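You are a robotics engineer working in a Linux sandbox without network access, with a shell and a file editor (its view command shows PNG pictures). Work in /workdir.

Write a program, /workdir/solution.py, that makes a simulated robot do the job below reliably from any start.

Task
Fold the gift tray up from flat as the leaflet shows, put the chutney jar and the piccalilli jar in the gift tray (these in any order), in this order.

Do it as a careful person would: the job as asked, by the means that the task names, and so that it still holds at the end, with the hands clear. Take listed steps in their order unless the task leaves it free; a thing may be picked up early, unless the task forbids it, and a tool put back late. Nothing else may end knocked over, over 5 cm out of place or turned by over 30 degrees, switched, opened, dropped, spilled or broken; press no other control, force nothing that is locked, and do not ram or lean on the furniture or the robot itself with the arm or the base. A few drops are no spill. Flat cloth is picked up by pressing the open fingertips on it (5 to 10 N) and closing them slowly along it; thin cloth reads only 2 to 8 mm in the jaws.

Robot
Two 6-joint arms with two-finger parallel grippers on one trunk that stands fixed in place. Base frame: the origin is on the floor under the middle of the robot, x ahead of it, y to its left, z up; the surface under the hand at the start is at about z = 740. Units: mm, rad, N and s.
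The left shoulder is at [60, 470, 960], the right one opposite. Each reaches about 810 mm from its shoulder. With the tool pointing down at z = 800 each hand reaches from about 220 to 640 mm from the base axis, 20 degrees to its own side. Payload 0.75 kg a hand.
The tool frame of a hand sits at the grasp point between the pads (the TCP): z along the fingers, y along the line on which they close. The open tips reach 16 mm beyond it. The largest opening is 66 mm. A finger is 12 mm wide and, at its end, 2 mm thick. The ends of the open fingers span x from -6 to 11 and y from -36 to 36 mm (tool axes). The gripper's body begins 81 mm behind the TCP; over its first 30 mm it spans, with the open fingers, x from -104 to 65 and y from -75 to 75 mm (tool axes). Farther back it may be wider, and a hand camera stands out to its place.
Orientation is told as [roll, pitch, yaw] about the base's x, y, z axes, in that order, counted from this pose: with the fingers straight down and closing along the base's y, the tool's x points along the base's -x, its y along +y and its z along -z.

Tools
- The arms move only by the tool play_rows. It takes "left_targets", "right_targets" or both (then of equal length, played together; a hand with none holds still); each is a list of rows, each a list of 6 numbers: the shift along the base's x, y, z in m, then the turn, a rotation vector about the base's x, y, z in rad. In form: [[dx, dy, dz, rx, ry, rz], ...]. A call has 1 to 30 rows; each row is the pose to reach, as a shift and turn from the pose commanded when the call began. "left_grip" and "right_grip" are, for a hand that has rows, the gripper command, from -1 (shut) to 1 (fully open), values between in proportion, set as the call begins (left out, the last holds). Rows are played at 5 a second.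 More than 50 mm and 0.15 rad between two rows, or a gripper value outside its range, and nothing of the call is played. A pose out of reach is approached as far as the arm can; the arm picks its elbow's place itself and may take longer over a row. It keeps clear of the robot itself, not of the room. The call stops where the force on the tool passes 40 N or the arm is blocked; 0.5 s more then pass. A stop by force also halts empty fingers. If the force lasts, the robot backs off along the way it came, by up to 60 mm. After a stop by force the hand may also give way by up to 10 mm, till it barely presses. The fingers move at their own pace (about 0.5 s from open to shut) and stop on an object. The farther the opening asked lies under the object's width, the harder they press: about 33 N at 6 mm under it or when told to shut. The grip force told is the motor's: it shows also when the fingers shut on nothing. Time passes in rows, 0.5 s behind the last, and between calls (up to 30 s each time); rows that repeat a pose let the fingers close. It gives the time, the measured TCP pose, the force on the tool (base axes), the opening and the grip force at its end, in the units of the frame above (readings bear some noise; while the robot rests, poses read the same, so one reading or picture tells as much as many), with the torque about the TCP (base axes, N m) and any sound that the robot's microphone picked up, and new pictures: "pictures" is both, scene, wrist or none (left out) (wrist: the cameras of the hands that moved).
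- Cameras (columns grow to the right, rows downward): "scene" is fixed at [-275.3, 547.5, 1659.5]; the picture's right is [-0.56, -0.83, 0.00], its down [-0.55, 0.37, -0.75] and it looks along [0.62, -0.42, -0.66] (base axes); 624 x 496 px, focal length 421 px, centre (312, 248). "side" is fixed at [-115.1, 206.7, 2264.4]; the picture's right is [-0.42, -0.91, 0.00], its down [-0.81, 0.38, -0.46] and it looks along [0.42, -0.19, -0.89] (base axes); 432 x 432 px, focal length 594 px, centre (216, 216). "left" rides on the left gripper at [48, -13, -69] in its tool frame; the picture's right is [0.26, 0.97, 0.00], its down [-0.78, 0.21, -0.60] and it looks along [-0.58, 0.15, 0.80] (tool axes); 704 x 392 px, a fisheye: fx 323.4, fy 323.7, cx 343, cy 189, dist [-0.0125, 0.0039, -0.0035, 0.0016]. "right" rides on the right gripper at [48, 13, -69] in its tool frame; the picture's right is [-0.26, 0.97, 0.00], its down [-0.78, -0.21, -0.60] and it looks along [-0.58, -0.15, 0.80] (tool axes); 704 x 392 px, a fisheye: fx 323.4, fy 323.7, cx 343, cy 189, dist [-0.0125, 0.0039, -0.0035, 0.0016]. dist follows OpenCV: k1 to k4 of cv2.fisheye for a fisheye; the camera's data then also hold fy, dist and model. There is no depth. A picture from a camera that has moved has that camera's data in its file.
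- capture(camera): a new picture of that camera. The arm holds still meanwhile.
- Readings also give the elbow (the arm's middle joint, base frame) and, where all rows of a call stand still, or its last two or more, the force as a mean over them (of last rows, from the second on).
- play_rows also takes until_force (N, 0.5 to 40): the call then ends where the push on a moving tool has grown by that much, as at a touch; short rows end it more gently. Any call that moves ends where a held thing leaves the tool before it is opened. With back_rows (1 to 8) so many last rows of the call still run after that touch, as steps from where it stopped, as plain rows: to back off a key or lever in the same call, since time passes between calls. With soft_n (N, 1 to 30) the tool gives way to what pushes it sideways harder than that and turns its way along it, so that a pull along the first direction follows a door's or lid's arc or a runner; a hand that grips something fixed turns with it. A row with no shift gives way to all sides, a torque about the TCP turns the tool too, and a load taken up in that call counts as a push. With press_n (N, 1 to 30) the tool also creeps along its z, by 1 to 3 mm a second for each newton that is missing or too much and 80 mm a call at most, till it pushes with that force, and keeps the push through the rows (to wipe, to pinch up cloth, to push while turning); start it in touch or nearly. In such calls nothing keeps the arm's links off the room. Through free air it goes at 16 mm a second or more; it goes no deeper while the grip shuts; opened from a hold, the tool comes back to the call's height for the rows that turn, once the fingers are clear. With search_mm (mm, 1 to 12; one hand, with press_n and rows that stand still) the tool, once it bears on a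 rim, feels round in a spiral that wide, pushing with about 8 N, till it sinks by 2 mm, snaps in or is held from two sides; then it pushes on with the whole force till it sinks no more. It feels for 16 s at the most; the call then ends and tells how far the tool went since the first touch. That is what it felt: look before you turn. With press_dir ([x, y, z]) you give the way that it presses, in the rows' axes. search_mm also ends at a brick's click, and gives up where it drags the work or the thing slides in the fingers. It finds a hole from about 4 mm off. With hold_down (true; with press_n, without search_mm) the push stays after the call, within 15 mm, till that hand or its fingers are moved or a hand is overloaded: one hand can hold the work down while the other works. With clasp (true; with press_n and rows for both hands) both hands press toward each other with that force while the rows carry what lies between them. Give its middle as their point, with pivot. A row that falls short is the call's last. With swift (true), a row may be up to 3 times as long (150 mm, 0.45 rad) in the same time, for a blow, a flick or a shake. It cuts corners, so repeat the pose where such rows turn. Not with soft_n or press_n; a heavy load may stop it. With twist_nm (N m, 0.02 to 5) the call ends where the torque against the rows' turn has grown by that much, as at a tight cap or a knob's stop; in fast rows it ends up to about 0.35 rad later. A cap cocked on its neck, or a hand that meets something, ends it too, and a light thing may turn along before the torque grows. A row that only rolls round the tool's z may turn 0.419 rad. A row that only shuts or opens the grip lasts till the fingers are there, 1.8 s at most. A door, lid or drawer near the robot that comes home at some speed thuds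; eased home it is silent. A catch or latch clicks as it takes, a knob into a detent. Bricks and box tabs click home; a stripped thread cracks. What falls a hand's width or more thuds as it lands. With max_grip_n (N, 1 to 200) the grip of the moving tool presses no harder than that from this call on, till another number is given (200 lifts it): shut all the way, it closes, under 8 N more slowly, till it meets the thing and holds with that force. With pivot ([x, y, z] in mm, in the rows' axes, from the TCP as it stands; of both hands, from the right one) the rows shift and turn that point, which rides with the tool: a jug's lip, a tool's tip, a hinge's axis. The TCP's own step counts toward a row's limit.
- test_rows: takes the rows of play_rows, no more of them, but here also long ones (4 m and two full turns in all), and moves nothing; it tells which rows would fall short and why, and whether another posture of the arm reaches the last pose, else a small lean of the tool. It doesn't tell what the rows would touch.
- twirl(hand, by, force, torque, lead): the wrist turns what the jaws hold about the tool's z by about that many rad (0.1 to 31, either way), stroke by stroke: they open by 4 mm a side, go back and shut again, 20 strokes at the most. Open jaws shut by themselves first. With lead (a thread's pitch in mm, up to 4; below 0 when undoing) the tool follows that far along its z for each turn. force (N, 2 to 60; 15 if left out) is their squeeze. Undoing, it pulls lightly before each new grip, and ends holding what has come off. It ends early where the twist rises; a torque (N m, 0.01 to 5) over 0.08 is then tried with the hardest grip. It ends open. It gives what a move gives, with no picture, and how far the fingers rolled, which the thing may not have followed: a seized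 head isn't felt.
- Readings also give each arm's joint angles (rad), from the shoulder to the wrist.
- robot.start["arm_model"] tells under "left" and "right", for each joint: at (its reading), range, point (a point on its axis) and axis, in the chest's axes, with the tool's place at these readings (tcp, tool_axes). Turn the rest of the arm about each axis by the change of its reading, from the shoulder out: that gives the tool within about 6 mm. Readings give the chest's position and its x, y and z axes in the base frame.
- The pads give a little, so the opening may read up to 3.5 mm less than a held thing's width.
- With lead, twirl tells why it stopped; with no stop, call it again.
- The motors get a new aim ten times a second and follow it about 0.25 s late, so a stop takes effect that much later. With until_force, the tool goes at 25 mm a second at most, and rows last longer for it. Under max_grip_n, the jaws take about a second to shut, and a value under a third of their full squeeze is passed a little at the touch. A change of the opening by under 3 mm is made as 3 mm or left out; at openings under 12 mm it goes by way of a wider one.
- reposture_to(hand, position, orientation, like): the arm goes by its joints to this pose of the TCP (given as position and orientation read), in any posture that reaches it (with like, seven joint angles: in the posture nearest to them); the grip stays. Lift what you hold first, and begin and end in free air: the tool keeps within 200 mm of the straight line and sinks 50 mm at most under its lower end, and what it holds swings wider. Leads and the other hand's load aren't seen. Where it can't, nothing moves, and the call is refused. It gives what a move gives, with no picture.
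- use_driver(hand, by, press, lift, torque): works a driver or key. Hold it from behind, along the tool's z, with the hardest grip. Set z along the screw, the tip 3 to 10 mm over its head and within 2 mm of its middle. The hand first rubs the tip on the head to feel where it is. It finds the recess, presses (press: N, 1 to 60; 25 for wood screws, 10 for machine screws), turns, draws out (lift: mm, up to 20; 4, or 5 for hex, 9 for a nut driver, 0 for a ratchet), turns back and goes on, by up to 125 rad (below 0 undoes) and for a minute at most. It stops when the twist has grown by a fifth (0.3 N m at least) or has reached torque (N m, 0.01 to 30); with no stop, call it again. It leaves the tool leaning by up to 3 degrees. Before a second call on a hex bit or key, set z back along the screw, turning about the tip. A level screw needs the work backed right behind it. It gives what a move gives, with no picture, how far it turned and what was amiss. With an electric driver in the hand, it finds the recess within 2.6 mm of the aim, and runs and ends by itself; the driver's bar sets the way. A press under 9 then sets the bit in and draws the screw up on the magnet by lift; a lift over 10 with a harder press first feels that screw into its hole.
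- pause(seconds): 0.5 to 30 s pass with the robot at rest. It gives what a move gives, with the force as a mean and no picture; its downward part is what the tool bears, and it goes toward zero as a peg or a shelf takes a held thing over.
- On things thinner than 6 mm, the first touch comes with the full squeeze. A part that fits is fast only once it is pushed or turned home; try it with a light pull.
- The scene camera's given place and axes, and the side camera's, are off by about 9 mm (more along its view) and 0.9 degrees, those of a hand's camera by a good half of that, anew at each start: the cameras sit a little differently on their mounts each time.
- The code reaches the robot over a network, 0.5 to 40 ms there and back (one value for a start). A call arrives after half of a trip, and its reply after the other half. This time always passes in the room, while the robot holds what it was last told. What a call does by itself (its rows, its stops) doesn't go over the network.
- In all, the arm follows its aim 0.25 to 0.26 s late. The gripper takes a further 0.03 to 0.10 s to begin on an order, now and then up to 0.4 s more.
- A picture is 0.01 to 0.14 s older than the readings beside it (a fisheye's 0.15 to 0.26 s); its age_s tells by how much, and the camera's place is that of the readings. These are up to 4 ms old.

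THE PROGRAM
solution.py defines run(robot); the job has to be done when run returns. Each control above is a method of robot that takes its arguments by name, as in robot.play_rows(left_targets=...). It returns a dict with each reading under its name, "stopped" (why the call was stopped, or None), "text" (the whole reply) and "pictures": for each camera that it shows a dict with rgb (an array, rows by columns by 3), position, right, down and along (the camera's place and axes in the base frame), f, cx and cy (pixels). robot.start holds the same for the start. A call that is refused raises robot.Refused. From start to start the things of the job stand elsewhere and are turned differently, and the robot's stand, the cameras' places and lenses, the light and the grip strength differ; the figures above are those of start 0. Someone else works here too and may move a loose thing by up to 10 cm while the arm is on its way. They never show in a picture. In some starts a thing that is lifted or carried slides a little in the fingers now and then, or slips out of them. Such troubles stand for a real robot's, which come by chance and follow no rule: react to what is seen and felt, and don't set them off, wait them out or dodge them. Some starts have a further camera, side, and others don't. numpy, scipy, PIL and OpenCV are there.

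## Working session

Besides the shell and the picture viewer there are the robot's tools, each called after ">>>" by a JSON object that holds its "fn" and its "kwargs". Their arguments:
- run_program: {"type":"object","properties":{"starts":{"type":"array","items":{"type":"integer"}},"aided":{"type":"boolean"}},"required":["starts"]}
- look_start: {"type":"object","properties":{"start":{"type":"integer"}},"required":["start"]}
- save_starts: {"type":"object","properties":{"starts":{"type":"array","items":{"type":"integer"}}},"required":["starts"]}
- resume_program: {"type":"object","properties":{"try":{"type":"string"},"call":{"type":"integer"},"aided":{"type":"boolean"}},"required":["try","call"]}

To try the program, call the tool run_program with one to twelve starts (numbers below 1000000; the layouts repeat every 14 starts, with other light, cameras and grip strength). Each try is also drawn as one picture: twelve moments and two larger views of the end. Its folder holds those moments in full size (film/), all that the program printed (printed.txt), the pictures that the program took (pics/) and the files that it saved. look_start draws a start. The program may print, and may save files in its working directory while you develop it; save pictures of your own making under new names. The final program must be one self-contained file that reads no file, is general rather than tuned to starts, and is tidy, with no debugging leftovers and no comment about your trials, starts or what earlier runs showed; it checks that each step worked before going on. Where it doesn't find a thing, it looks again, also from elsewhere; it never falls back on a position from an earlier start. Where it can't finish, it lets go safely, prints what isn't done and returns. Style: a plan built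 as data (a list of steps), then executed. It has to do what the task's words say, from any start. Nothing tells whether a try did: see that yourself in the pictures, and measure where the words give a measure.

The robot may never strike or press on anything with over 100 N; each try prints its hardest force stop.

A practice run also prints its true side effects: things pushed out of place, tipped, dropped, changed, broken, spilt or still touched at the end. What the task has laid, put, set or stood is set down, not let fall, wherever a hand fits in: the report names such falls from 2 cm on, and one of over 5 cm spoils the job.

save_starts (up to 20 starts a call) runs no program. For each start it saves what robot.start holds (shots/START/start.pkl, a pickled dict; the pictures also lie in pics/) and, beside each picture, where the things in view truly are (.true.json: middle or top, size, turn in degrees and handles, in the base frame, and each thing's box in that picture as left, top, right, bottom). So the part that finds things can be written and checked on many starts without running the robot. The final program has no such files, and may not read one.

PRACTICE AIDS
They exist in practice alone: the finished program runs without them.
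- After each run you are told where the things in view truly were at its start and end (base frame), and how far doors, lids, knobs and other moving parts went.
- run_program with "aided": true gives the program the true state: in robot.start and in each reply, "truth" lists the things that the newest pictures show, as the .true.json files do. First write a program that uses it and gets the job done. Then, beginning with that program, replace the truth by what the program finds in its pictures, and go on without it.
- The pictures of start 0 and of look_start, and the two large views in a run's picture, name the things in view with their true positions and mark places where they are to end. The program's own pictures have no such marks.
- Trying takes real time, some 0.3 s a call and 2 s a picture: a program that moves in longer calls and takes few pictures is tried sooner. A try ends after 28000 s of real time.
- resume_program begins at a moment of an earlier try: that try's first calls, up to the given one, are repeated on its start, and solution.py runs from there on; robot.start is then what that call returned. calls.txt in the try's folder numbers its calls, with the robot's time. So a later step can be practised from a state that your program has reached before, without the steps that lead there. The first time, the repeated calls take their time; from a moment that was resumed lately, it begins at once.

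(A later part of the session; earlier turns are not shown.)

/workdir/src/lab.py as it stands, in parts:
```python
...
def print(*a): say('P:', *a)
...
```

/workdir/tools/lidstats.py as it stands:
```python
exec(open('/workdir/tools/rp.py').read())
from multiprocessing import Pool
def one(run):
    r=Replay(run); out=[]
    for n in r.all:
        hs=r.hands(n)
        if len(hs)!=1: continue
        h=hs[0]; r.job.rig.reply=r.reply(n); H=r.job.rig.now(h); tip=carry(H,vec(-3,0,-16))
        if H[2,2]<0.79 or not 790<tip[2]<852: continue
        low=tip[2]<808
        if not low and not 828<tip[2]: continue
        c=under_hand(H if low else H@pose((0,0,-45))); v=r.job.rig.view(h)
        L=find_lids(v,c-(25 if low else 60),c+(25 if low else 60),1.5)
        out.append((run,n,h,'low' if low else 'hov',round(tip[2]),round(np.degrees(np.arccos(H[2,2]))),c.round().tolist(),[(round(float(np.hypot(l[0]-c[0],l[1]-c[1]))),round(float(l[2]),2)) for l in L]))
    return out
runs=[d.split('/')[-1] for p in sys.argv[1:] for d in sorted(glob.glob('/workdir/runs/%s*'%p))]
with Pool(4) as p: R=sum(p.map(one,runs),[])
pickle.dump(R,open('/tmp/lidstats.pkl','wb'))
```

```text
truly, at the end (base frame, mm): gift tray middle [367.0, 2.0, 741.0], turned 90.0 degrees; chutney jar middle [367.0, 30.0, 764.0], turned 134.0 degrees; gift tray inside top [363.0, 2.0, 742.0], turned 90.0 degrees; piccalilli jar middle [362.0, -34.0, 764.0], turned 173.0 degrees; gift tray right wall top middle [366.0, 85.0, 793.0], turned to 90.1 degrees (shut 90.0, open 0.0); gift tray left wall top middle [367.0, -82.0, 793.0], turned to 88.8 degrees (shut 90.0, open 0.0); gift tray right outer wall middle [366.0, 88.0, 767.0], turned to 89.5 degrees (shut 90.0, open 0.0); gift tray right inner wall middle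 [366.0, 83.0, 767.0], turned to 90.3 degrees (shut 90.0, open 0.0); gift tray left outer wall middle [367.0, -84.0, 767.0], turned to 89.5 degrees (shut 90.0, open 0.0); gift tray right front ear middle [398.0, 85.0, 766.0], turned to 89.5 degrees (shut 90.0, open 0.0); gift tray left inner wall middle [367.0, -80.0, 767.0], turned to 91.2 degrees (shut 90.0, open 0.0); gift tray right back ear middle [334.0, 85.0, 766.0], turned to 89.5 degrees (shut 90.0, open 0.0); gift tray left front ear middle [399.0, -82.0, 766.0], turned to 89.5 degrees (shut 90.0, open 0.0); gift tray left back ear middle [335.0, -82.0, 766.0], turned to 89.5 degrees (shut 90.0, open 0.0); gift tray front wall middle [423.0, 2.0, 767.0], turned to 89.4 degrees (shut 90.0, open 0.0); gift tray back wall middle [310.0, 1.0, 767.0], turned to 89.4 degrees (shut 90.0, open 0.0)
truly, parts that move: gift tray right back ear turns from 90 (shut) to 0 (open) degrees: -0 at the start, -27.4 to 158.8 on the way, 89.5 at the end; gift tray right wall top turns from 90 (shut) to 0 (open) degrees: -0 at the start, -0 to 103.6 on the way, 90.1 at the end; gift tray right inner wall turns from 90 (shut) to 0 (open) degrees: -0 at the start, -0.3 to 107.8 on the way, 90.3 at the end; gift tray right outer wall turns from 90 (shut) to 0 (open) degrees: 0 at the start, -0.2 to 90.6 on the way, 89.5 at the end; gift tray left front ear turns from 90 (shut) to 0 (open) degrees: -0 at the start, -25.6 to 156.5 on the way, 89.5 at the end; gift tray back wall turns from 90 (shut) to 0 (open) degrees: -0 at the start, -0 to 148.6 on the way, 89.4 at the end; gift tray right front ear turns from 90 (shut) to 0 (open) degrees: -0 at the start, -25.6 to 156.6 on the way, 89.5 at the end; gift tray front wall turns from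 90 (shut) to 0 (open) degrees: -0 at the start, -0.1 to 148.1 on the way, 89.4 at the end
find the flat tray
find the jars
clear the right jar out of the way
turn a long wall to the right hand
lift the edge of the long wall on the right
raise the long wall on the right
turn a long wall to the left hand
lift the edge of the long wall on the left
lift the edge of the long wall on the left
raise the long wall on the left
turn the tray's ends to the hands
lift the edge of the flap on the right
lift the edge of the flap on the left
fold in the ears on the right
fold in the ears on the left
square the long walls
lift the end on the right
lift the end on the left
roll over and lock the end on the right
roll over and lock the end on the left
put the left jar in the tray
put the right jar in the tray
The tray is folded and holds both jars.

start 191: the program ran to its end; ended at 574 s after 242 calls; force stops 0; side effects: none; picture: runs/066_start191/film.png
truly, at the start (base frame, mm): gift tray middle [444.0, -152.0, 741.0], turned 81.0 degrees; chutney jar middle [536.0, 233.0, 762.0], turned 99.0 degrees; gift tray inside top [440.0, -152.0, 742.0], turned 81.0 degrees; piccalilli jar middle [327.0, -512.0, 762.0], turned -21.0 degrees; gift tray left inner wall middle [419.0, -319.0, 741.0], turned to -0.0 degrees (shut 90.0, open 0.0); gift tray left wall top middle [423.0, -291.0, 741.0], turned to -0.0 degrees (shut 90.0, open 0.0); gift tray left outer wall middle [427.0, -263.0, 741.0], turned to 0.0 degrees (shut 90.0, open 0.0); gift tray left front ear middle [507.0, -271.0, 741.0], turned to -0.0 degrees (shut 90.0, open 0.0); gift tray left back ear middle [348.0, -247.0, 741.0], turned to 0.0 degrees (shut 90.0, open 0.0); gift tray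 right back ear middle [381.0, -34.0, 741.0], turned to -0.0 degrees (shut 90.0, open 0.0); gift tray front wall middle [526.0, -165.0, 741.0], turned to -0.0 degrees (shut 90.0, open 0.0); gift tray back wall middle [363.0, -140.0, 741.0], turned to -0.0 degrees (shut 90.0, open 0.0); gift tray right wall top middle [466.0, -14.0, 741.0], turned to -0.0 degrees (shut 90.0, open 0.0); gift tray right outer wall middle [462.0, -42.0, 741.0], turned to 0.0 degrees (shut 90.0, open 0.0); gift tray right inner wall middle [470.0, 14.0, 741.0], turned to -0.0 degrees (shut 90.0, open 0.0); gift tray right front ear middle [540.0, -58.0, 741.0], turned to -0.0 degrees (shut 90.0, open 0.0)
truly, at the end (base frame, mm): gift tray middle [376.0, -6.0, 741.0], turned -90.0 degrees; chutney jar middle [370.0, 26.0, 764.0], turned 36.0 degrees; gift tray inside top [380.0, -6.0, 742.0], turned -90.0 degrees; piccalilli jar middle [377.0, -42.0, 764.0], turned 79.0 degrees; gift tray right wall top middle [375.0, -90.0, 793.0], turned to 90.1 degrees (shut 90.0, open 0.0); gift tray left wall top middle [376.0, 77.0, 793.0], turned to 90.6 degrees (shut 90.0, open 0.0); gift tray right outer wall middle [375.0, -92.0, 767.0], turned to 89.5 degrees (shut 90.0, open 0.0); gift tray right inner wall middle [375.0, -88.0, 767.0], turned to 90.0 degrees (shut 90.0, open 0.0); gift tray right back ear middle [407.0, -90.0, 766.0], turned to 89.5 degrees (shut 90.0, open 0.0); gift tray right front ear middle [344.0, -90.0, 766.0], turned to 89.5 degrees (shut 90.0, open 0.0); gift tray left outer wall middle [376.0, 80.0, 767.0], turned to 89.5 degrees (shut 90.0, open 0.0); gift tray left inner wall middle [376.0, 75.0, 767.0], turned to 89.8 degrees (shut 90.0, open 0.0); gift tray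 left front ear middle [344.0, 77.0, 766.0], turned to 89.5 degrees (shut 90.0, open 0.0); gift tray left back ear middle [408.0, 77.0, 766.0], turned to 89.5 degrees (shut 90.0, open 0.0); gift tray back wall middle [432.0, -7.0, 767.0], turned to 89.4 degrees (shut 90.0, open 0.0); gift tray front wall middle [319.0, -6.0, 767.0], turned to 89.3 degrees (shut 90.0, open 0.0)
truly, parts that move: gift tray left inner wall turns from 90 (shut) to 0 (open) degrees: -0 at the start, -0.5 to 106.1 on the way, 89.8 at the end; gift tray left wall top turns from 90 (shut) to 0 (open) degrees: -0 at the start, -0 to 103.7 on the way, 90.6 at the end; gift tray left outer wall turns from 90 (shut) to 0 (open) degrees: 0 at the start, -0.2 to 90.6 on the way, 89.5 at the end; gift tray left front ear turns from 90 (shut) to 0 (open) degrees: -0 at the start, -23.7 to 156 on the way, 89.5 at the end; gift tray left back ear turns from 90 (shut) to 0 (open) degrees: 0 at the start, -23.5 to 158.9 on the way, 89.5 at the end; gift tray right back ear turns from 90 (shut) to 0 (open) degrees: -0 at the start, -23.5 to 158.4 on the way, 89.5 at the end; gift tray front wall turns from 90 (shut) to 0 (open) degrees: -0 at the start, -0.1 to 147.4 on the way, 89.3 at the end; gift tray back wall turns from 90 (shut) to 0 (open) degrees: -0 at the start, -0.1 to 147.3 on the way, 89.4 at the end
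find the flat tray
find the jars
turn a long wall to the right hand
turn a long wall to the right hand
turn a long wall to the right hand
lift the edge of the long wall on the right
lift the edge of the long wall on the right
raise the long wall on the right
turn a long wall to the left hand
lift the edge of the long wall on the left
raise the long wall on the left
turn the tray's ends to the hands
lift the edge of the flap on the right
lift the edge of the flap on the left
lift the edge of the flap on the left
fold in the ears on the right
fold in the ears on the left
square the long walls
lift the end on the right
lift the end on the left
roll over and lock the end on the right
roll over and lock the end on the left
put the left jar in the tray
put the right jar in the tray
The tray is folded and holds both jars.

start 192: the program ran to its end; ended at 634 s after 276 calls; force stops 0; side effects: none; picture: runs/066_start192/film.png
truly, at the start (base frame, mm): gift tray middle [372.0, -108.0, 741.0], turned -106.0 degrees; chutney jar middle [372.0, 233.0, 762.0], turned 124.0 degrees; gift tray inside top [376.0, -109.0, 742.0], turned -106.0 degrees; piccalilli jar middle [422.0, -309.0, 762.0], turned -175.0 degrees; gift tray right back ear middle [420.0, -234.0, 741.0], turned to -0.0 degrees (shut 90.0, open 0.0); gift tray right inner wall middle [326.0, -270.0, 741.0], turned to -0.0 degrees (shut 90.0, open 0.0); gift tray right wall top middle [334.0, -243.0, 741.0], turned to -0.0 degrees (shut 90.0, open 0.0); gift tray right outer wall middle [342.0, -216.0, 741.0], turned to 0.0 degrees (shut 90.0, open 0.0); gift tray left front ear middle [324.0, 17.0, 741.0], turned to -0.0 degrees (shut 90.0, open 0.0); gift tray right front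 ear middle [265.0, -190.0, 741.0], turned to -0.0 degrees (shut 90.0, open 0.0); gift tray back wall middle [451.0, -131.0, 741.0], turned to -0.0 degrees (shut 90.0, open 0.0); gift tray left wall top middle [410.0, 27.0, 741.0], turned to -0.0 degrees (shut 90.0, open 0.0); gift tray left inner wall middle [417.0, 54.0, 741.0], turned to -0.0 degrees (shut 90.0, open 0.0); gift tray left outer wall middle [402.0, 0.0, 741.0], turned to 0.0 degrees (shut 90.0, open 0.0); gift tray front wall middle [293.0, -86.0, 741.0], turned to -0.0 degrees (shut 90.0, open 0.0); gift tray left back ear middle [478.0, -26.0, 741.0], turned to 0.0 degrees (shut 90.0, open 0.0)
truly, at the end (base frame, mm): gift tray middle [379.0, -4.0, 741.0], turned 89.0 degrees; chutney jar middle [380.0, 29.0, 764.0], turned 43.0 degrees; gift tray inside top [375.0, -4.0, 742.0], turned 89.0 degrees; piccalilli jar middle [375.0, -36.0, 764.0], turned -93.0 degrees; gift tray left wall top middle [377.0, -88.0, 793.0], turned to 89.1 degrees (shut 90.0, open 0.0); gift tray right wall top middle [380.0, 80.0, 793.0], turned to 88.9 degrees (shut 90.0, open 0.0); gift tray left outer wall middle [377.0, -90.0, 767.0], turned to 89.5 degrees (shut 90.0, open 0.0); gift tray left inner wall middle [377.0, -85.0, 767.0], turned to 90.9 degrees (shut 90.0, open 0.0); gift tray right outer wall middle [380.0, 82.0, 767.0], turned to 89.5 degrees (shut 90.0, open 0.0); gift tray left back ear middle [346.0, -87.0, 766.0], turned to 89.5 degrees (shut 90.0, open 0.0); gift tray right inner wall middle [380.0, 77.0, 767.0], turned to 91.5 degrees (shut 90.0, open 0.0); gift tray left front ear middle [409.0, -88.0, 766.0], turned to 89.5 degrees (shut 90.0, open 0.0); gift tray right back ear middle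 [349.0, 80.0, 766.0], turned to 89.5 degrees (shut 90.0, open 0.0); gift tray right front ear middle [412.0, 79.0, 766.0], turned to 89.5 degrees (shut 90.0, open 0.0); gift tray back wall middle [323.0, -3.0, 767.0], turned to 89.3 degrees (shut 90.0, open 0.0); gift tray front wall middle [435.0, -5.0, 767.0], turned to 89.3 degrees (shut 90.0, open 0.0)
truly, parts that move: gift tray right back ear turns from 90 (shut) to 0 (open) degrees: -0 at the start, -22.7 to 156.7 on the way, 89.5 at the end; gift tray right inner wall turns from 90 (shut) to 0 (open) degrees: -0 at the start, -0.3 to 107.4 on the way, 91.5 at the end; gift tray right wall top turns from 90 (shut) to 0 (open) degrees: -0 at the start, -0 to 102.8 on the way, 88.9 at the end; gift tray right outer wall turns from 90 (shut) to 0 (open) degrees: 0 at the start, -0.2 to 90.6 on the way, 89.5 at the end; gift tray left front ear turns from 90 (shut) to 0 (open) degrees: -0 at the start, -25.7 to 156.6 on the way, 89.5 at the end; gift tray right front ear turns from 90 (shut) to 0 (open) degrees: -0 at the start, -25.7 to 156.9 on the way, 89.5 at the end; gift tray back wall turns from 90 (shut) to 0 (open) degrees: -0 at the start, -0 to 147 on the way, 89.3 at the end; gift tray left wall top turns from 90 (shut) to 0 (open) degrees: -0 at the start, -0 to 100.8 on the way, 89.1 at the end
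find the flat tray
find the jars
clear the left jar out of the way
clear the right jar out of the way
turn a long wall to the right hand
turn a long wall to the right hand
lift the edge of the long wall on the right
lift the edge of the long wall on the right
raise the long wall on the right
turn a long wall to the left hand
lift the edge of the long wall on the left
lift the edge of the long wall on the left
lift the edge of the long wall on the left
raise the long wall on the left
turn the tray's ends to the hands
lift the edge of the flap on the right
lift the edge of the flap on the left
fold in the ears on the right
fold in the ears on the left
square the long walls
lift the end on the right
lift the end on the left
roll over and lock the end on the right
roll over and lock the end on the left
put the left jar in the tray
put the right jar in the tray
The tray is folded and holds both jars.

start 193: the program ran to its end; ended at 561 s after 237 calls; force stops 0; side effects: none; picture: runs/066_start193/film.png
truly, at the start (base frame, mm): gift tray middle [401.0, -32.0, 741.0], turned 16.0 degrees; chutney jar middle [456.0, 213.0, 762.0], turned 161.0 degrees; gift tray inside top [400.0, -28.0, 742.0], turned 16.0 degrees; piccalilli jar middle [236.0, -280.0, 762.0], turned -87.0 degrees; gift tray left front ear middle [320.0, -139.0, 741.0], turned to -0.0 degrees (shut 90.0, open 0.0); gift tray left outer wall middle [294.0, -63.0, 741.0], turned to 0.0 degrees (shut 90.0, open 0.0); gift tray left wall top middle [267.0, -71.0, 741.0], turned to -0.0 degrees (shut 90.0, open 0.0); gift tray front wall middle [424.0, -111.0, 741.0], turned to -0.0 degrees (shut 90.0, open 0.0); gift tray left inner wall middle [240.0, -78.0, 741.0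], turned to -0.0 degrees (shut 90.0, open 0.0); gift tray back wall middle [379.0, 47.0, 741.0], turned to -0.0 degrees (shut 90.0, open 0.0); gift tray left back ear middle [276.0, 16.0, 741.0], turned to 0.0 degrees (shut 90.0, open 0.0); gift tray right back ear middle [483.0, 76.0, 741.0], turned to -0.0 degrees (shut 90.0, open 0.0); gift tray right front ear middle [527.0, -79.0, 741.0], turned to -0.0 degrees (shut 90.0, open 0.0); gift tray right outer wall middle [509.0, -1.0, 741.0], turned to 0.0 degrees (shut 90.0, open 0.0); gift tray right wall top middle [536.0, 7.0, 741.0], turned to -0.0 degrees (shut 90.0, open 0.0); gift tray right inner wall middle [563.0, 15.0, 741.0], turned to -0.0 degrees (shut 90.0, open 0.0)
truly, at the end (base frame, mm): gift tray middle [386.0, -6.0, 741.0], turned -90.0 degrees; chutney jar middle [385.0, 27.0, 764.0], turned 80.0 degrees; gift tray inside top [390.0, -6.0, 742.0], turned -90.0 degrees; piccalilli jar middle [384.0, -43.0, 764.0], turned 180.0 degrees; gift tray right wall top middle [386.0, -90.0, 793.0], turned to 89.6 degrees (shut 90.0, open 0.0); gift tray left wall top middle [387.0, 78.0, 793.0], turned to 89.7 degrees (shut 90.0, open 0.0); gift tray right outer wall middle [386.0, -92.0, 767.0], turned to 89.5 degrees (shut 90.0, open 0.0); gift tray right inner wall middle [386.0, -87.0, 767.0], turned to 90.5 degrees (shut 90.0, open 0.0); gift tray right front ear middle [354.0, -89.0, 766.0], turned to 89.5 degrees (shut 90.0, open 0.0); gift tray left outer wall middle [387.0, 80.0, 767.0], turned to 89.5 degrees (shut 90.0, open 0.0); gift tray right back ear middle [418.0, -90.0, 766.0], turned to 89.5 degrees (shut 90.0, open 0.0); gift tray left inner wall middle [387.0, 76.0, 767.0],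 turned to 90.6 degrees (shut 90.0, open 0.0); gift tray left front ear middle [355.0, 78.0, 766.0], turned to 89.5 degrees (shut 90.0, open 0.0); gift tray left back ear middle [419.0, 78.0, 766.0], turned to 89.5 degrees (shut 90.0, open 0.0); gift tray front wall middle [330.0, -5.0, 767.0], turned to 89.0 degrees (shut 90.0, open 0.0); gift tray back wall middle [443.0, -6.0, 767.0], turned to 89.4 degrees (shut 90.0, open 0.0)
truly, parts that move: gift tray left front ear turns from 90 (shut) to 0 (open) degrees: -0 at the start, -31.4 to 155.5 on the way, 89.5 at the end; gift tray left outer wall turns from 90 (shut) to 0 (open) degrees: 0 at the start, -0.2 to 90.6 on the way, 89.5 at the end; gift tray left wall top turns from 90 (shut) to 0 (open) degrees: -0 at the start, -0 to 103.6 on the way, 89.7 at the end; gift tray front wall turns from 90 (shut) to 0 (open) degrees: -0 at the start, -0.1 to 150.7 on the way, 89 at the end; gift tray left inner wall turns from 90 (shut) to 0 (open) degrees: -0 at the start, -0.2 to 107 on the way, 90.6 at the end; gift tray back wall turns from 90 (shut) to 0 (open) degrees: -0 at the start, -0.1 to 147.6 on the way, 89.4 at the end; gift tray left back ear turns from 90 (shut) to 0 (open) degrees: 0 at the start, -24.4 to 158.4 on the way, 89.5 at the end; gift tray right back ear turns from 90 (shut) to 0 (open) degrees: -0 at the start, -24.4 to 157.9 on the way, 89.5 at the end
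find the flat tray
find the jars
clear the left jar out of the way
turn a long wall to the right hand
lift the edge of the long wall on the right
raise the long wall on the right
turn a long wall to the left hand
lift the edge of the long wall on the left
raise the long wall on the left
turn the tray's ends to the hands
lift the edge of the flap on the right
lift the edge of the flap on the left
fold in the ears on the right
fold in the ears on the left
square the long walls
lift the end on the right
lift the end on the left
roll over and lock the end on the right
roll over and lock the end on the left
put the left jar in the tray
put the right jar in the tray
The tray is folded and holds both jars.

start 194: the program ran to its end; ended at 640 s after 280 calls; force stops 0; side effects: none; picture: runs/066_start194/film.png
truly, at the start (base frame, mm): gift tray middle [429.0, -76.0, 741.0], turned 133.0 degrees; chutney jar middle [446.0, 249.0, 762.0], turned 146.0 degrees; gift tray inside top [426.0, -78.0, 742.0], turned 133.0 degrees; piccalilli jar middle [391.0, -287.0, 762.0], turned -11.0 degrees; gift tray left back ear middle [443.0, -209.0, 741.0], turned to 0.0 degrees (shut 90.0, open 0.0); gift tray right inner wall middle [314.0, 47.0, 741.0], turned to -0.0 degrees (shut 90.0, open 0.0); gift tray right wall top middle [333.0, 27.0, 741.0], turned to -0.0 degrees (shut 90.0, open 0.0); gift tray right outer wall middle [352.0, 6.0, 741.0], turned to 0.0 degrees (shut 90.0, open 0.0); gift tray left wall top middle [524.0, -178.0, 741.0], turned to -0.0 degrees (shut 90.0, open 0.0); gift tray left inner wall middle [543.0, -199.0, 741.0], turned to -0.0 degrees (shut 90.0, open 0.0); gift tray right back ear middle [296.0, -52.0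, 741.0], turned to -0.0 degrees (shut 90.0, open 0.0); gift tray left outer wall middle [505.0, -158.0, 741.0], turned to 0.0 degrees (shut 90.0, open 0.0); gift tray right front ear middle [414.0, 58.0, 741.0], turned to -0.0 degrees (shut 90.0, open 0.0); gift tray back wall middle [369.0, -132.0, 741.0], turned to -0.0 degrees (shut 90.0, open 0.0); gift tray left front ear middle [561.0, -100.0, 741.0], turned to -0.0 degrees (shut 90.0, open 0.0); gift tray front wall middle [489.0, -20.0, 741.0], turned to -0.0 degrees (shut 90.0, open 0.0)
truly, at the end (base frame, mm): gift tray middle [385.0, -1.0, 741.0], turned 90.0 degrees; chutney jar middle [383.0, 35.0, 764.0], turned 63.0 degrees; gift tray inside top [381.0, -1.0, 742.0], turned 90.0 degrees; piccalilli jar middle [382.0, -37.0, 764.0], turned 59.0 degrees; gift tray left wall top middle [384.0, -85.0, 793.0], turned to 89.9 degrees (shut 90.0, open 0.0); gift tray right wall top middle [385.0, 83.0, 793.0], turned to 88.9 degrees (shut 90.0, open 0.0); gift tray left outer wall middle [384.0, -87.0, 767.0], turned to 89.5 degrees (shut 90.0, open 0.0); gift tray left inner wall middle [384.0, -82.0, 767.0], turned to 89.3 degrees (shut 90.0, open 0.0); gift tray left back ear middle [353.0, -84.0, 766.0], turned to 89.5 degrees (shut 90.0, open 0.0); gift tray right outer wall middle [385.0, 85.0, 767.0], turned to 89.5 degrees (shut 90.0, open 0.0); gift tray right inner wall middle [385.0, 80.0, 767.0], turned to 90.3 degrees (shut 90.0, open 0.0); gift tray left front ear middle [416.0, -85.0, 765.0], turned to 89.5 degrees (shut 90.0, open 0.0); gift tray right back ear middle [353.0, 83.0, 766.0], turned to 89.6 degrees (shut 90.0, open 0.0); gift tray right front ear middle [416.0, 83.0, 765.0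], turned to 89.5 degrees (shut 90.0, open 0.0); gift tray back wall middle [328.0, -1.0, 767.0], turned to 89.4 degrees (shut 90.0, open 0.0); gift tray front wall middle [440.0, -1.0, 767.0], turned to 90.6 degrees (shut 90.0, open 0.0)
truly, parts that move: gift tray left back ear turns from 90 (shut) to 0 (open) degrees: 0 at the start, -27.7 to 160.9 on the way, 89.5 at the end; gift tray right inner wall turns from 90 (shut) to 0 (open) degrees: -0 at the start, -0.3 to 106.1 on the way, 90.3 at the end; gift tray right wall top turns from 90 (shut) to 0 (open) degrees: -0 at the start, -0 to 103.2 on the way, 88.9 at the end; gift tray right outer wall turns from 90 (shut) to 0 (open) degrees: 0 at the start, -0.2 to 90.6 on the way, 89.5 at the end; gift tray left wall top turns from 90 (shut) to 0 (open) degrees: -0 at the start, -0 to 102.6 on the way, 89.9 at the end; gift tray left inner wall turns from 90 (shut) to 0 (open) degrees: -0 at the start, -0.6 to 102.3 on the way, 89.3 at the end; gift tray right back ear turns from 90 (shut) to 0 (open) degrees: -0 at the start, -27.7 to 160.2 on the way, 89.6 at the end; gift tray left outer wall turns from 90 (shut) to 0 (open) degrees: 0 at the start, -0.2 to 90.6 on the way, 89.5 at the end
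find the flat tray
find the jars
clear the left jar out of the way
clear the right jar out of the way
turn a long wall to the right hand
turn a long wall to the right hand
turn a long wall to the right hand
turn a long wall to the right hand
lift the edge of the long wall on the right
lift the edge of the long wall on the right
raise the long wall on the right
turn a long wall to the left hand
lift the edge of the long wall on the left
raise the long wall on the left
turn the tray's ends to the hands
lift the edge of the flap on the right
lift the edge of the flap on the left
fold in the ears on the right
fold in the ears on the left
square the long walls
lift the end on the right
lift the end on the left
roll over and lock the end on the right
roll over and lock the end on the left
put the left jar in the tray
put the right jar in the tray
  the jar is no longer under the hand
put the right jar in the tray
The tray is folded and holds both jars.

start 195: the program ran to its end; ended at 590 s after 256 calls; force stops 0; side effects: none; picture: runs/066_start195/film.png
truly, at the start (base frame, mm): gift tray middle [499.0, 17.0, 741.0], turned -71.0 degrees; chutney jar middle [514.0, 251.0, 762.0], turned -79.0 degrees; gift tray inside top [503.0, 18.0, 742.0], turned -71.0 degrees; piccalilli jar middle [313.0, -286.0, 762.0], turned -16.0 degrees; gift tray right front ear middle [458.0, -111.0, 741.0], turned to -0.0 degrees (shut 90.0, open 0.0); gift tray front wall middle [421.0, -9.0, 741.0], turned to -0.0 degrees (shut 90.0, open 0.0); gift tray right outer wall middle [535.0, -89.0, 741.0], turned to 0.0 degrees (shut 90.0, open 0.0); gift tray right wall top middle [544.0, -116.0, 741.0], turned to -0.0 degrees (shut 90.0, open 0.0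); gift tray right inner wall middle [553.0, -142.0, 741.0], turned to -0.0 degrees (shut 90.0, open 0.0); gift tray left front ear middle [388.0, 94.0, 741.0], turned to -0.0 degrees (shut 90.0, open 0.0); gift tray right back ear middle [610.0, -59.0, 741.0], turned to -0.0 degrees (shut 90.0, open 0.0); gift tray left outer wall middle [463.0, 123.0, 741.0], turned to 0.0 degrees (shut 90.0, open 0.0); gift tray back wall middle [577.0, 43.0, 741.0], turned to -0.0 degrees (shut 90.0, open 0.0)
truly, at the end (base frame, mm): gift tray middle [379.0, 2.0, 741.0], turned 90.0 degrees; chutney jar middle [377.0, 38.0, 764.0], turned -163.0 degrees; gift tray inside top [375.0, 2.0, 742.0], turned 90.0 degrees; piccalilli jar middle [375.0, -32.0, 764.0], turned 37.0 degrees; gift tray left wall top middle [378.0, -82.0, 793.0], turned to 89.0 degrees (shut 90.0, open 0.0); gift tray right wall top middle [379.0, 86.0, 793.0], turned to 90.5 degrees (shut 90.0, open 0.0); gift tray left outer wall middle [378.0, -84.0, 767.0], turned to 89.5 degrees (shut 90.0, open 0.0); gift tray right outer wall middle [379.0, 88.0, 767.0], turned to 89.5 degrees (shut 90.0, open 0.0); gift tray left inner wall middle [378.0, -79.0, 767.0], turned to 91.1 degrees (shut 90.0, open 0.0); gift tray right inner wall middle [379.0, 84.0, 767.0], turned to 89.9 degrees (shut 90.0, open 0.0); gift tray right back ear middle [348.0, 86.0, 765.0], turned to 89.5 degrees (shut 90.0, open 0.0); gift tray left back ear middle [347.0, -81.0, 765.0], turned to 89.5 degrees (shut 90.0, open 0.0); gift tray left front ear middle [410.0, -82.0, 766.0], turned to 89.5 degrees (shut 90.0, open 0.0); gift tray right front ear middle [411.0, 86.0, 766.0], turned to 89.5 degrees (shut 90.0, open 0.0);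 gift tray back wall middle [323.0, 3.0, 767.0], turned to 89.8 degrees (shut 90.0, open 0.0); gift tray front wall middle [435.0, 2.0, 767.0], turned to 89.4 degrees (shut 90.0, open 0.0)
truly, parts that move: gift tray right front ear turns from 90 (shut) to 0 (open) degrees: -0 at the start, -27 to 156.5 on the way, 89.5 at the end; gift tray front wall turns from 90 (shut) to 0 (open) degrees: -0 at the start, -0 to 148.5 on the way, 89.4 at the end; gift tray right outer wall turns from 90 (shut) to 0 (open) degrees: 0 at the start, -0.2 to 90.6 on the way, 89.5 at the end; gift tray right wall top turns from 90 (shut) to 0 (open) degrees: -0 at the start, -0 to 103.3 on the way, 90.5 at the end; gift tray right inner wall turns from 90 (shut) to 0 (open) degrees: -0 at the start, -0.8 to 106.5 on the way, 89.9 at the end; gift tray left front ear turns from 90 (shut) to 0 (open) degrees: -0 at the start, -27 to 160 on the way, 89.5 at the end; gift tray right back ear turns from 90 (shut) to 0 (open) degrees: -0 at the start, -31.2 to 158.4 on the way, 89.5 at the end; gift tray left outer wall turns from 90 (shut) to 0 (open) degrees: 0 at the start, -0.2 to 90.6 on the way, 89.5 at the end
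find the flat tray
find the jars
clear the left jar out of the way
clear the right jar out of the way
turn a long wall to the right hand
turn a long wall to the right hand
lift the edge of the long wall on the right
raise the long wall on the right
turn a long wall to the left hand
lift the edge of the long wall on the left
lift the edge of the long wall on the left
lift the edge of the long wall on the left
raise the long wall on the left
turn the tray's ends to the hands
lift the edge of the flap on the right
lift the edge of the flap on the left
fold in the ears on the right
fold in the ears on the left
square the long walls
lift the end on the right
lift the end on the left
roll over and lock the end on the right
roll over and lock the end on the left
put the left jar in the tray
put the right jar in the tray
The tray is folded and holds both jars.

start 196: the program ran to its end; ended at 583 s after 245 calls; force stops 0; side effects: none; picture: runs/066_start196/film.png
truly, at the start (base frame, mm): gift tray middle [451.0, -65.0, 741.0], turned 98.0 degrees; chutney jar middle [680.0, 243.0, 762.0], turned 179.0 degrees; gift tray inside top [447.0, -65.0, 742.0], turned 98.0 degrees; piccalilli jar middle [333.0, -403.0, 762.0], turned -117.0 degrees; gift tray left inner wall middle [473.0, -232.0, 741.0], turned to -0.0 degrees (shut 90.0, open 0.0); gift tray left wall top middle [469.0, -204.0, 741.0], turned to -0.0 degrees (shut 90.0, open 0.0); gift tray left back ear middle [385.0, -182.0, 741.0], turned to 0.0 degrees (shut 90.0, open 0.0); gift tray left outer wall middle [466.0, -176.0, 741.0], turned to 0.0 degrees (shut 90.0, open 0.0); gift tray left front ear middle [545.0, -161.0, 741.0], turned to -0.0 degrees (shut 90.0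, open 0.0); gift tray back wall middle [370.0, -76.0, 741.0], turned to -0.0 degrees (shut 90.0, open 0.0); gift tray front wall middle [532.0, -54.0, 741.0], turned to -0.0 degrees (shut 90.0, open 0.0); gift tray right back ear middle [357.0, 32.0, 741.0], turned to -0.0 degrees (shut 90.0, open 0.0); gift tray right outer wall middle [436.0, 46.0, 741.0], turned to 0.0 degrees (shut 90.0, open 0.0); leaflet middle [772.0, -96.0, 873.0], turned -76.0 degrees; gift tray right front ear middle [517.0, 53.0, 741.0], turned to -0.0 degrees (shut 90.0, open 0.0)
truly, at the end (base frame, mm): gift tray middle [380.0, -4.0, 741.0], turned -88.0 degrees; chutney jar middle [375.0, 29.0, 764.0], turned 96.0 degrees; gift tray inside top [384.0, -4.0, 742.0], turned -88.0 degrees; piccalilli jar middle [377.0, -38.0, 764.0], turned -40.0 degrees; gift tray right wall top middle [382.0, -88.0, 793.0], turned to 89.5 degrees (shut 90.0, open 0.0); gift tray left wall top middle [377.0, 80.0, 793.0], turned to 90.3 degrees (shut 90.0, open 0.0); gift tray right outer wall middle [383.0, -90.0, 767.0], turned to 89.5 degrees (shut 90.0, open 0.0); gift tray right inner wall middle [382.0, -85.0, 767.0], turned to 90.6 degrees (shut 90.0, open 0.0); gift tray right front ear middle [351.0, -88.0, 766.0], turned to 89.5 degrees (shut 90.0, open 0.0); gift tray right back ear middle [414.0, -86.0, 766.0], turned to 89.5 degrees (shut 90.0, open 0.0); gift tray left outer wall middle [377.0, 82.0, 767.0], turned to 89.5 degrees (shut 90.0, open 0.0); gift tray left inner wall middle [377.0, 78.0, 767.0], turned to 90.2 degrees (shut 90.0, open 0.0); gift tray left front ear middle [345.0, 79.0, 766.0], turned to 89.5 degrees (shut 90.0, open 0.0); gift tray left back ear middle [409.0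, 81.0, 766.0], turned to 89.5 degrees (shut 90.0, open 0.0); gift tray front wall middle [323.0, -6.0, 767.0], turned to 89.2 degrees (shut 90.0, open 0.0); gift tray back wall middle [436.0, -2.0, 767.0], turned to 89.3 degrees (shut 90.0, open 0.0)
truly, parts that move: gift tray left inner wall turns from 90 (shut) to 0 (open) degrees: -0 at the start, -0.7 to 106.1 on the way, 90.2 at the end; gift tray left wall top turns from 90 (shut) to 0 (open) degrees: -0 at the start, -0 to 103.8 on the way, 90.3 at the end; gift tray left back ear turns from 90 (shut) to 0 (open) degrees: 0 at the start, -21.7 to 159.3 on the way, 89.5 at the end; gift tray left outer wall turns from 90 (shut) to 0 (open) degrees: 0 at the start, -0.2 to 90.6 on the way, 89.5 at the end; gift tray left front ear turns from 90 (shut) to 0 (open) degrees: -0 at the start, -19.1 to 155.1 on the way, 89.5 at the end; gift tray back wall turns from 90 (shut) to 0 (open) degrees: -0 at the start, -0 to 146.7 on the way, 89.3 at the end; gift tray front wall turns from 90 (shut) to 0 (open) degrees: -0 at the start, -0 to 145.9 on the way, 89.2 at the end; gift tray right back ear turns from 90 (shut) to 0 (open) degrees: -0 at the start, -21.7 to 158.2 on the way, 89.5 at the end
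find the flat tray
find the jars
clear the left jar out of the way
turn a long wall to the right hand
turn a long wall to the right hand
lift the edge of the long wall on the right
raise the long wall on the right
turn a long wall to the left hand
lift the edge of the long wall on the left
raise the long wall on the left
turn the tray's ends to the hands
lift the edge of the flap on the right
lift the edge of the flap on the left
lift the edge of the flap on the left
fold in the ears on the right
fold in the ears on the left
square the long walls
lift the end on the right
lift the end on the left
roll over and lock the end on the right
roll over and lock the end on the left
put the left jar in the tray
put the right jar in the tray
The tray is folded and holds both jars.

start 197: the program ran to its end; ended at 634 s after 278 calls; force stops 0; side effects: none; picture: runs/066_start197/film.png
truly, at the start (base frame, mm): gift tray middle [417.0, 4.0, 741.0], turned -123.0 degrees; chutney jar middle [358.0, 240.0, 762.0], turned -173.0 degrees; gift tray inside top [421.0, 2.0, 742.0], turned -123.0 degrees; piccalilli jar middle [450.0, -316.0, 762.0], turned 27.0 degrees; gift tray right inner wall middle [326.0, -137.0, 741.0], turned to -0.0 degrees (shut 90.0, open 0.0); gift tray right wall top middle [341.0, -114.0, 741.0], turned to -0.0 degrees (shut 90.0, open 0.0); gift tray right outer wall middle [356.0, -90.0, 741.0], turned to 0.0 degrees (shut 90.0, open 0.0); gift tray right front ear middle [291.0, -43.0, 741.0], turned to -0.0 degrees (shut 90.0, open 0.0); gift tray right back ear middle [426.0, -130.0, 741.0], turned to -0.0 degrees (shut 90.0, open 0.0); gift tray left front ear middle [409.0, 138.0, 741.0], turned to -0.0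 degrees (shut 90.0, open 0.0); gift tray front wall middle [348.0, 49.0, 741.0], turned to -0.0 degrees (shut 90.0, open 0.0); gift tray back wall middle [486.0, -41.0, 741.0], turned to -0.0 degrees (shut 90.0, open 0.0); gift tray left outer wall middle [478.0, 98.0, 741.0], turned to 0.0 degrees (shut 90.0, open 0.0); gift tray left wall top middle [494.0, 121.0, 741.0], turned to -0.0 degrees (shut 90.0, open 0.0); gift tray left inner wall middle [509.0, 145.0, 741.0], turned to -0.0 degrees (shut 90.0, open 0.0); gift tray left back ear middle [544.0, 50.0, 741.0], turned to 0.0 degrees (shut 90.0, open 0.0)
truly, at the end (base frame, mm): gift tray middle [379.0, -2.0, 741.0], turned 89.0 degrees; chutney jar middle [375.0, 33.0, 764.0], turned 105.0 degrees; gift tray inside top [375.0, -2.0, 742.0], turned 89.0 degrees; piccalilli jar middle [373.0, -38.0, 764.0], turned 109.0 degrees; gift tray left wall top middle [378.0, -86.0, 793.0], turned to 88.1 degrees (shut 90.0, open 0.0); gift tray right wall top middle [380.0, 82.0, 793.0], turned to 88.4 degrees (shut 90.0, open 0.0); gift tray left outer wall middle [378.0, -88.0, 767.0], turned to 89.5 degrees (shut 90.0, open 0.0); gift tray left inner wall middle [378.0, -83.0, 768.0], turned to 91.9 degrees (shut 90.0, open 0.0); gift tray right outer wall middle [380.0, 84.0, 767.0], turned to 89.5 degrees (shut 90.0, open 0.0); gift tray left front ear middle [410.0, -86.0, 766.0], turned to 89.5 degrees (shut 90.0, open 0.0); gift tray left back ear middle [346.0, -85.0, 766.0], turned to 89.5 degrees (shut 90.0, open 0.0); gift tray right inner wall middle [380.0, 80.0, 768.0], turned to 92.0 degrees (shut 90.0, open 0.0); gift tray right front ear middle [412.0, 81.0, 766.0], turned to 89.5 degrees (shut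 90.0, open 0.0); gift tray front wall middle [435.0, -3.0, 767.0], turned to 89.3 degrees (shut 90.0, open 0.0); gift tray back wall middle [322.0, -1.0, 767.0], turned to 89.0 degrees (shut 90.0, open 0.0); leaflet middle [786.0, -158.0, 873.0], turned -104.0 degrees
truly, parts that move: gift tray right inner wall turns from 90 (shut) to 0 (open) degrees: -0 at the start, -0.3 to 106.8 on the way, 92 at the end; gift tray right wall top turns from 90 (shut) to 0 (open) degrees: -0 at the start, -0 to 103.2 on the way, 88.4 at the end; gift tray right outer wall turns from 90 (shut) to 0 (open) degrees: 0 at the start, -0.2 to 90.6 on the way, 89.5 at the end; gift tray right front ear turns from 90 (shut) to 0 (open) degrees: -0 at the start, -27.6 to 159.7 on the way, 89.5 at the end; gift tray right back ear turns from 90 (shut) to 0 (open) degrees: -0 at the start, -27.1 to 159.5 on the way, 89.5 at the end; gift tray left front ear turns from 90 (shut) to 0 (open) degrees: -0 at the start, -27.6 to 156.4 on the way, 89.5 at the end; gift tray front wall turns from 90 (shut) to 0 (open) degrees: -0 at the start, -0.1 to 148.7 on the way, 89.3 at the end; gift tray back wall turns from 90 (shut) to 0 (open) degrees: -0 at the start, -0 to 148.6 on the way, 89 at the end
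find the flat tray
find the jars
clear the left jar out of the way
clear the right jar out of the way
turn a long wall to the right hand
turn a long wall to the right hand
lift the edge of the long wall on the right
lift the edge of the long wall on the right
lift the edge of the long wall on the right
raise the long wall on the right
turn a long wall to the left hand
lift the edge of the long wall on the left
lift the edge of the long wall on the left
raise the long wall on the left
turn the tray's ends to the hands
lift the edge of the flap on the right
lift the edge of the flap on the right
lift the edge of the flap on the left
fold in the ears on the right
fold in the ears on the left
square the long walls
lift the end on the right
lift the end on the left
roll over and lock the end on the right
roll over and lock the end on the left
put the left jar in the tray
put the right jar in the tray
The tray is folded and holds both jars.
```

```bash
cd /workdir
timeout 400 python3 tools/lidstats.py 066_start189 066_start194; python3 - <<'E'
import pickle,glob,cv2,numpy as np
for r in pickle.load(open('/tmp/lidstats.pkl','rb')):
    if r[5]<20: print(r)
ims=[]
for d in sorted(glob.glob('/workdir/runs/066_*')):
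    f=sorted(glob.glob(d+'/pics/*_left.png'))[-1]
    im=cv2.resize(cv2.imread(f),None,fx=.66,fy=.66,interpolation=cv2.INTER_AREA); cv2.putText(im,d[-3:],(8,22),0,.7,(255,255,255),2); ims.append(im)
cv2.imwrite('/workdir/view/a.png',np.vstack([np.hstack(ims[i:i+3]) for i in range(0,12,3)]))
E
cmp solution.py keep/v066.py && echo same; cmp solution.py runs/066_start186/solution.py && echo ran; grep -nE "open\(|pickle|truth|print\(" solution.py; sed -n 1,30p solution.py; python3 -m pyflakes solution.py 2>&1 | head
```

```text
('066_start189', 13, 'left', 'hov', 842, 0, [509.0, 292.0], [(3, 0.8), (55, 0.19), (40, 0.17)])
('066_start189', 15, 'left', 'low', 797, 0, [510.0, 289.0], [(0, 0.78)])
('066_start189', 26, 'left', 'hov', 838, 0, [508.0, 417.0], [(3, 0.78), (48, 0.21), (41, 0.16)])
('066_start189', 30, 'right', 'hov', 846, 1, [370.0, -305.0], [(3, 0.71), (50, 0.19), (40, 0.13)])
('066_start189', 32, 'right', 'low', 799, 0, [365.0, -306.0], [(24, 0.12), (25, 0.12)])
('066_start189', 40, 'right', 'hov', 846, 0, [369.0, -304.0], [(52, 0.17), (24, 0.16), (28, 0.12)])
('066_start189', 44, 'right', 'hov', 842, 0, [434.0, -342.0], [(4, 0.74), (40, 0.22), (40, 0.13)])
('066_start189', 46, 'right', 'low', 798, 0, [436.0, -340.0], [(0, 0.73)])
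('066_start189', 57, 'right', 'hov', 842, 0, [427.0, -423.0], [(4, 0.76), (43, 0.26), (42, 0.25)])
('066_start189', 291, 'left', 'hov', 842, 0, [510.0, 419.0], [(2, 0.75), (49, 0.17), (40, 0.1)])
('066_start189', 293, 'left', 'low', 798, 0, [509.0, 419.0], [(2, 0.76)])
('066_start189', 307, 'left', 'hov', 829, 2, [377.0, 31.0], [(6, 0.88)])
('066_start189', 310, 'right', 'hov', 844, 0, [429.0, -425.0], [(3, 0.76), (45, 0.2), (36, 0.19)])
('066_start189', 312, 'right', 'low', 798, 0, [432.0, -424.0], [(2, 0.76)])
('066_start194', 13, 'left', 'hov', 843, 0, [449.0, 246.0], [(1, 0.76)])
('066_start194', 15, 'left', 'low', 798, 0, [448.0, 248.0], [(2, 0.77)])
('066_start194', 26, 'left', 'hov', 840, 0, [429.0, 421.0], [(2, 0.76), (44, 0.1)])
('066_start194', 30, 'right', 'hov', 845, 0, [390.0, -290.0], [(3, 0.72), (42, 0.12), (41, 0.11)])
('066_start194', 32, 'right', 'low', 797, 0, [385.0, -288.0], [(4, 0.77)])
('066_start194', 44, 'right', 'hov', 837, 1, [426.0, -420.0], [(5, 0.75)])
('066_start194', 278, 'left', 'hov', 845, 0, [426.0, 418.0], [(3, 0.72), (49, 0.1)])
('066_start194', 280, 'left', 'low', 800, 0, [429.0, 419.0], [(0, 0.72)])
('066_start194', 294, 'left', 'hov', 830, 1, [383.0, 33.0], [(3, 0.9)])
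('066_start194', 297, 'right', 'hov', 844, 0, [429.0, -418.0], [(2, 0.77)])
('066_start194', 299, 'right', 'low', 799, 0, [430.0, -419.0], [(21, 0.23)])
('066_start194', 305, 'right', 'hov', 843, 0, [427.0, -420.0], [(58, 0.11)])
('066_start194', 309, 'right', 'hov', 842, 0, [366.0, -364.0], [(3, 0.73)])
('066_start194', 311, 'right', 'low', 799, 0, [368.0, -361.0], [(1, 0.79)])
('066_start194', 324, 'right', 'hov', 828, 1, [383.0, -39.0], [(3, 0.87)])
same
ran
1590:        print(f"  {trouble}")
1600:        print(step.title)
1614:        print(f"  {trouble}")
1617:    print("Not done: " + "; ".join(step.title for step in left) if left else "The tray is folded and holds both jars.")
"""Folds the gift tray up from its flat blank and stands the two jars in it.

The hand cameras find the blank and the jars; a model of the blank, matched to its outline, tells
its place and the angle of each crease. The folding follows the leaflet: long walls up, ears in,
ends rolled over the ears till their tabs click into the floor. The steps are listed in PLAN, at
the end of this file. Each is checked by a new look, and repeated if it has not worked.
"""

from collections import namedtuple
from contextlib import contextmanager, suppress
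from functools import cached_property
from itertools import product

import cv2
import numpy as np
from scipy.ndimage import map_coordinates
from scipy.optimize import least_squares
from scipy.spatial.transform import Rotation

# ----------------------------------------------------------------------------
# Poses. Lengths are in mm. A pose is a 4 x 4 matrix. The "hand frame" sits at
# the TCP: y is the line on which the jaws close, z points back along the
# fingers, and it equals the base axes when the orientation reads [0, 0, 0].
# ----------------------------------------------------------------------------

HANDS = ("left", "right")
SIDE = {"left": 1, "right": -1}
OTHER = {"left": "right", "right": "left"}
TABLE = 740.0
python3.13: No module named pyflakes
```

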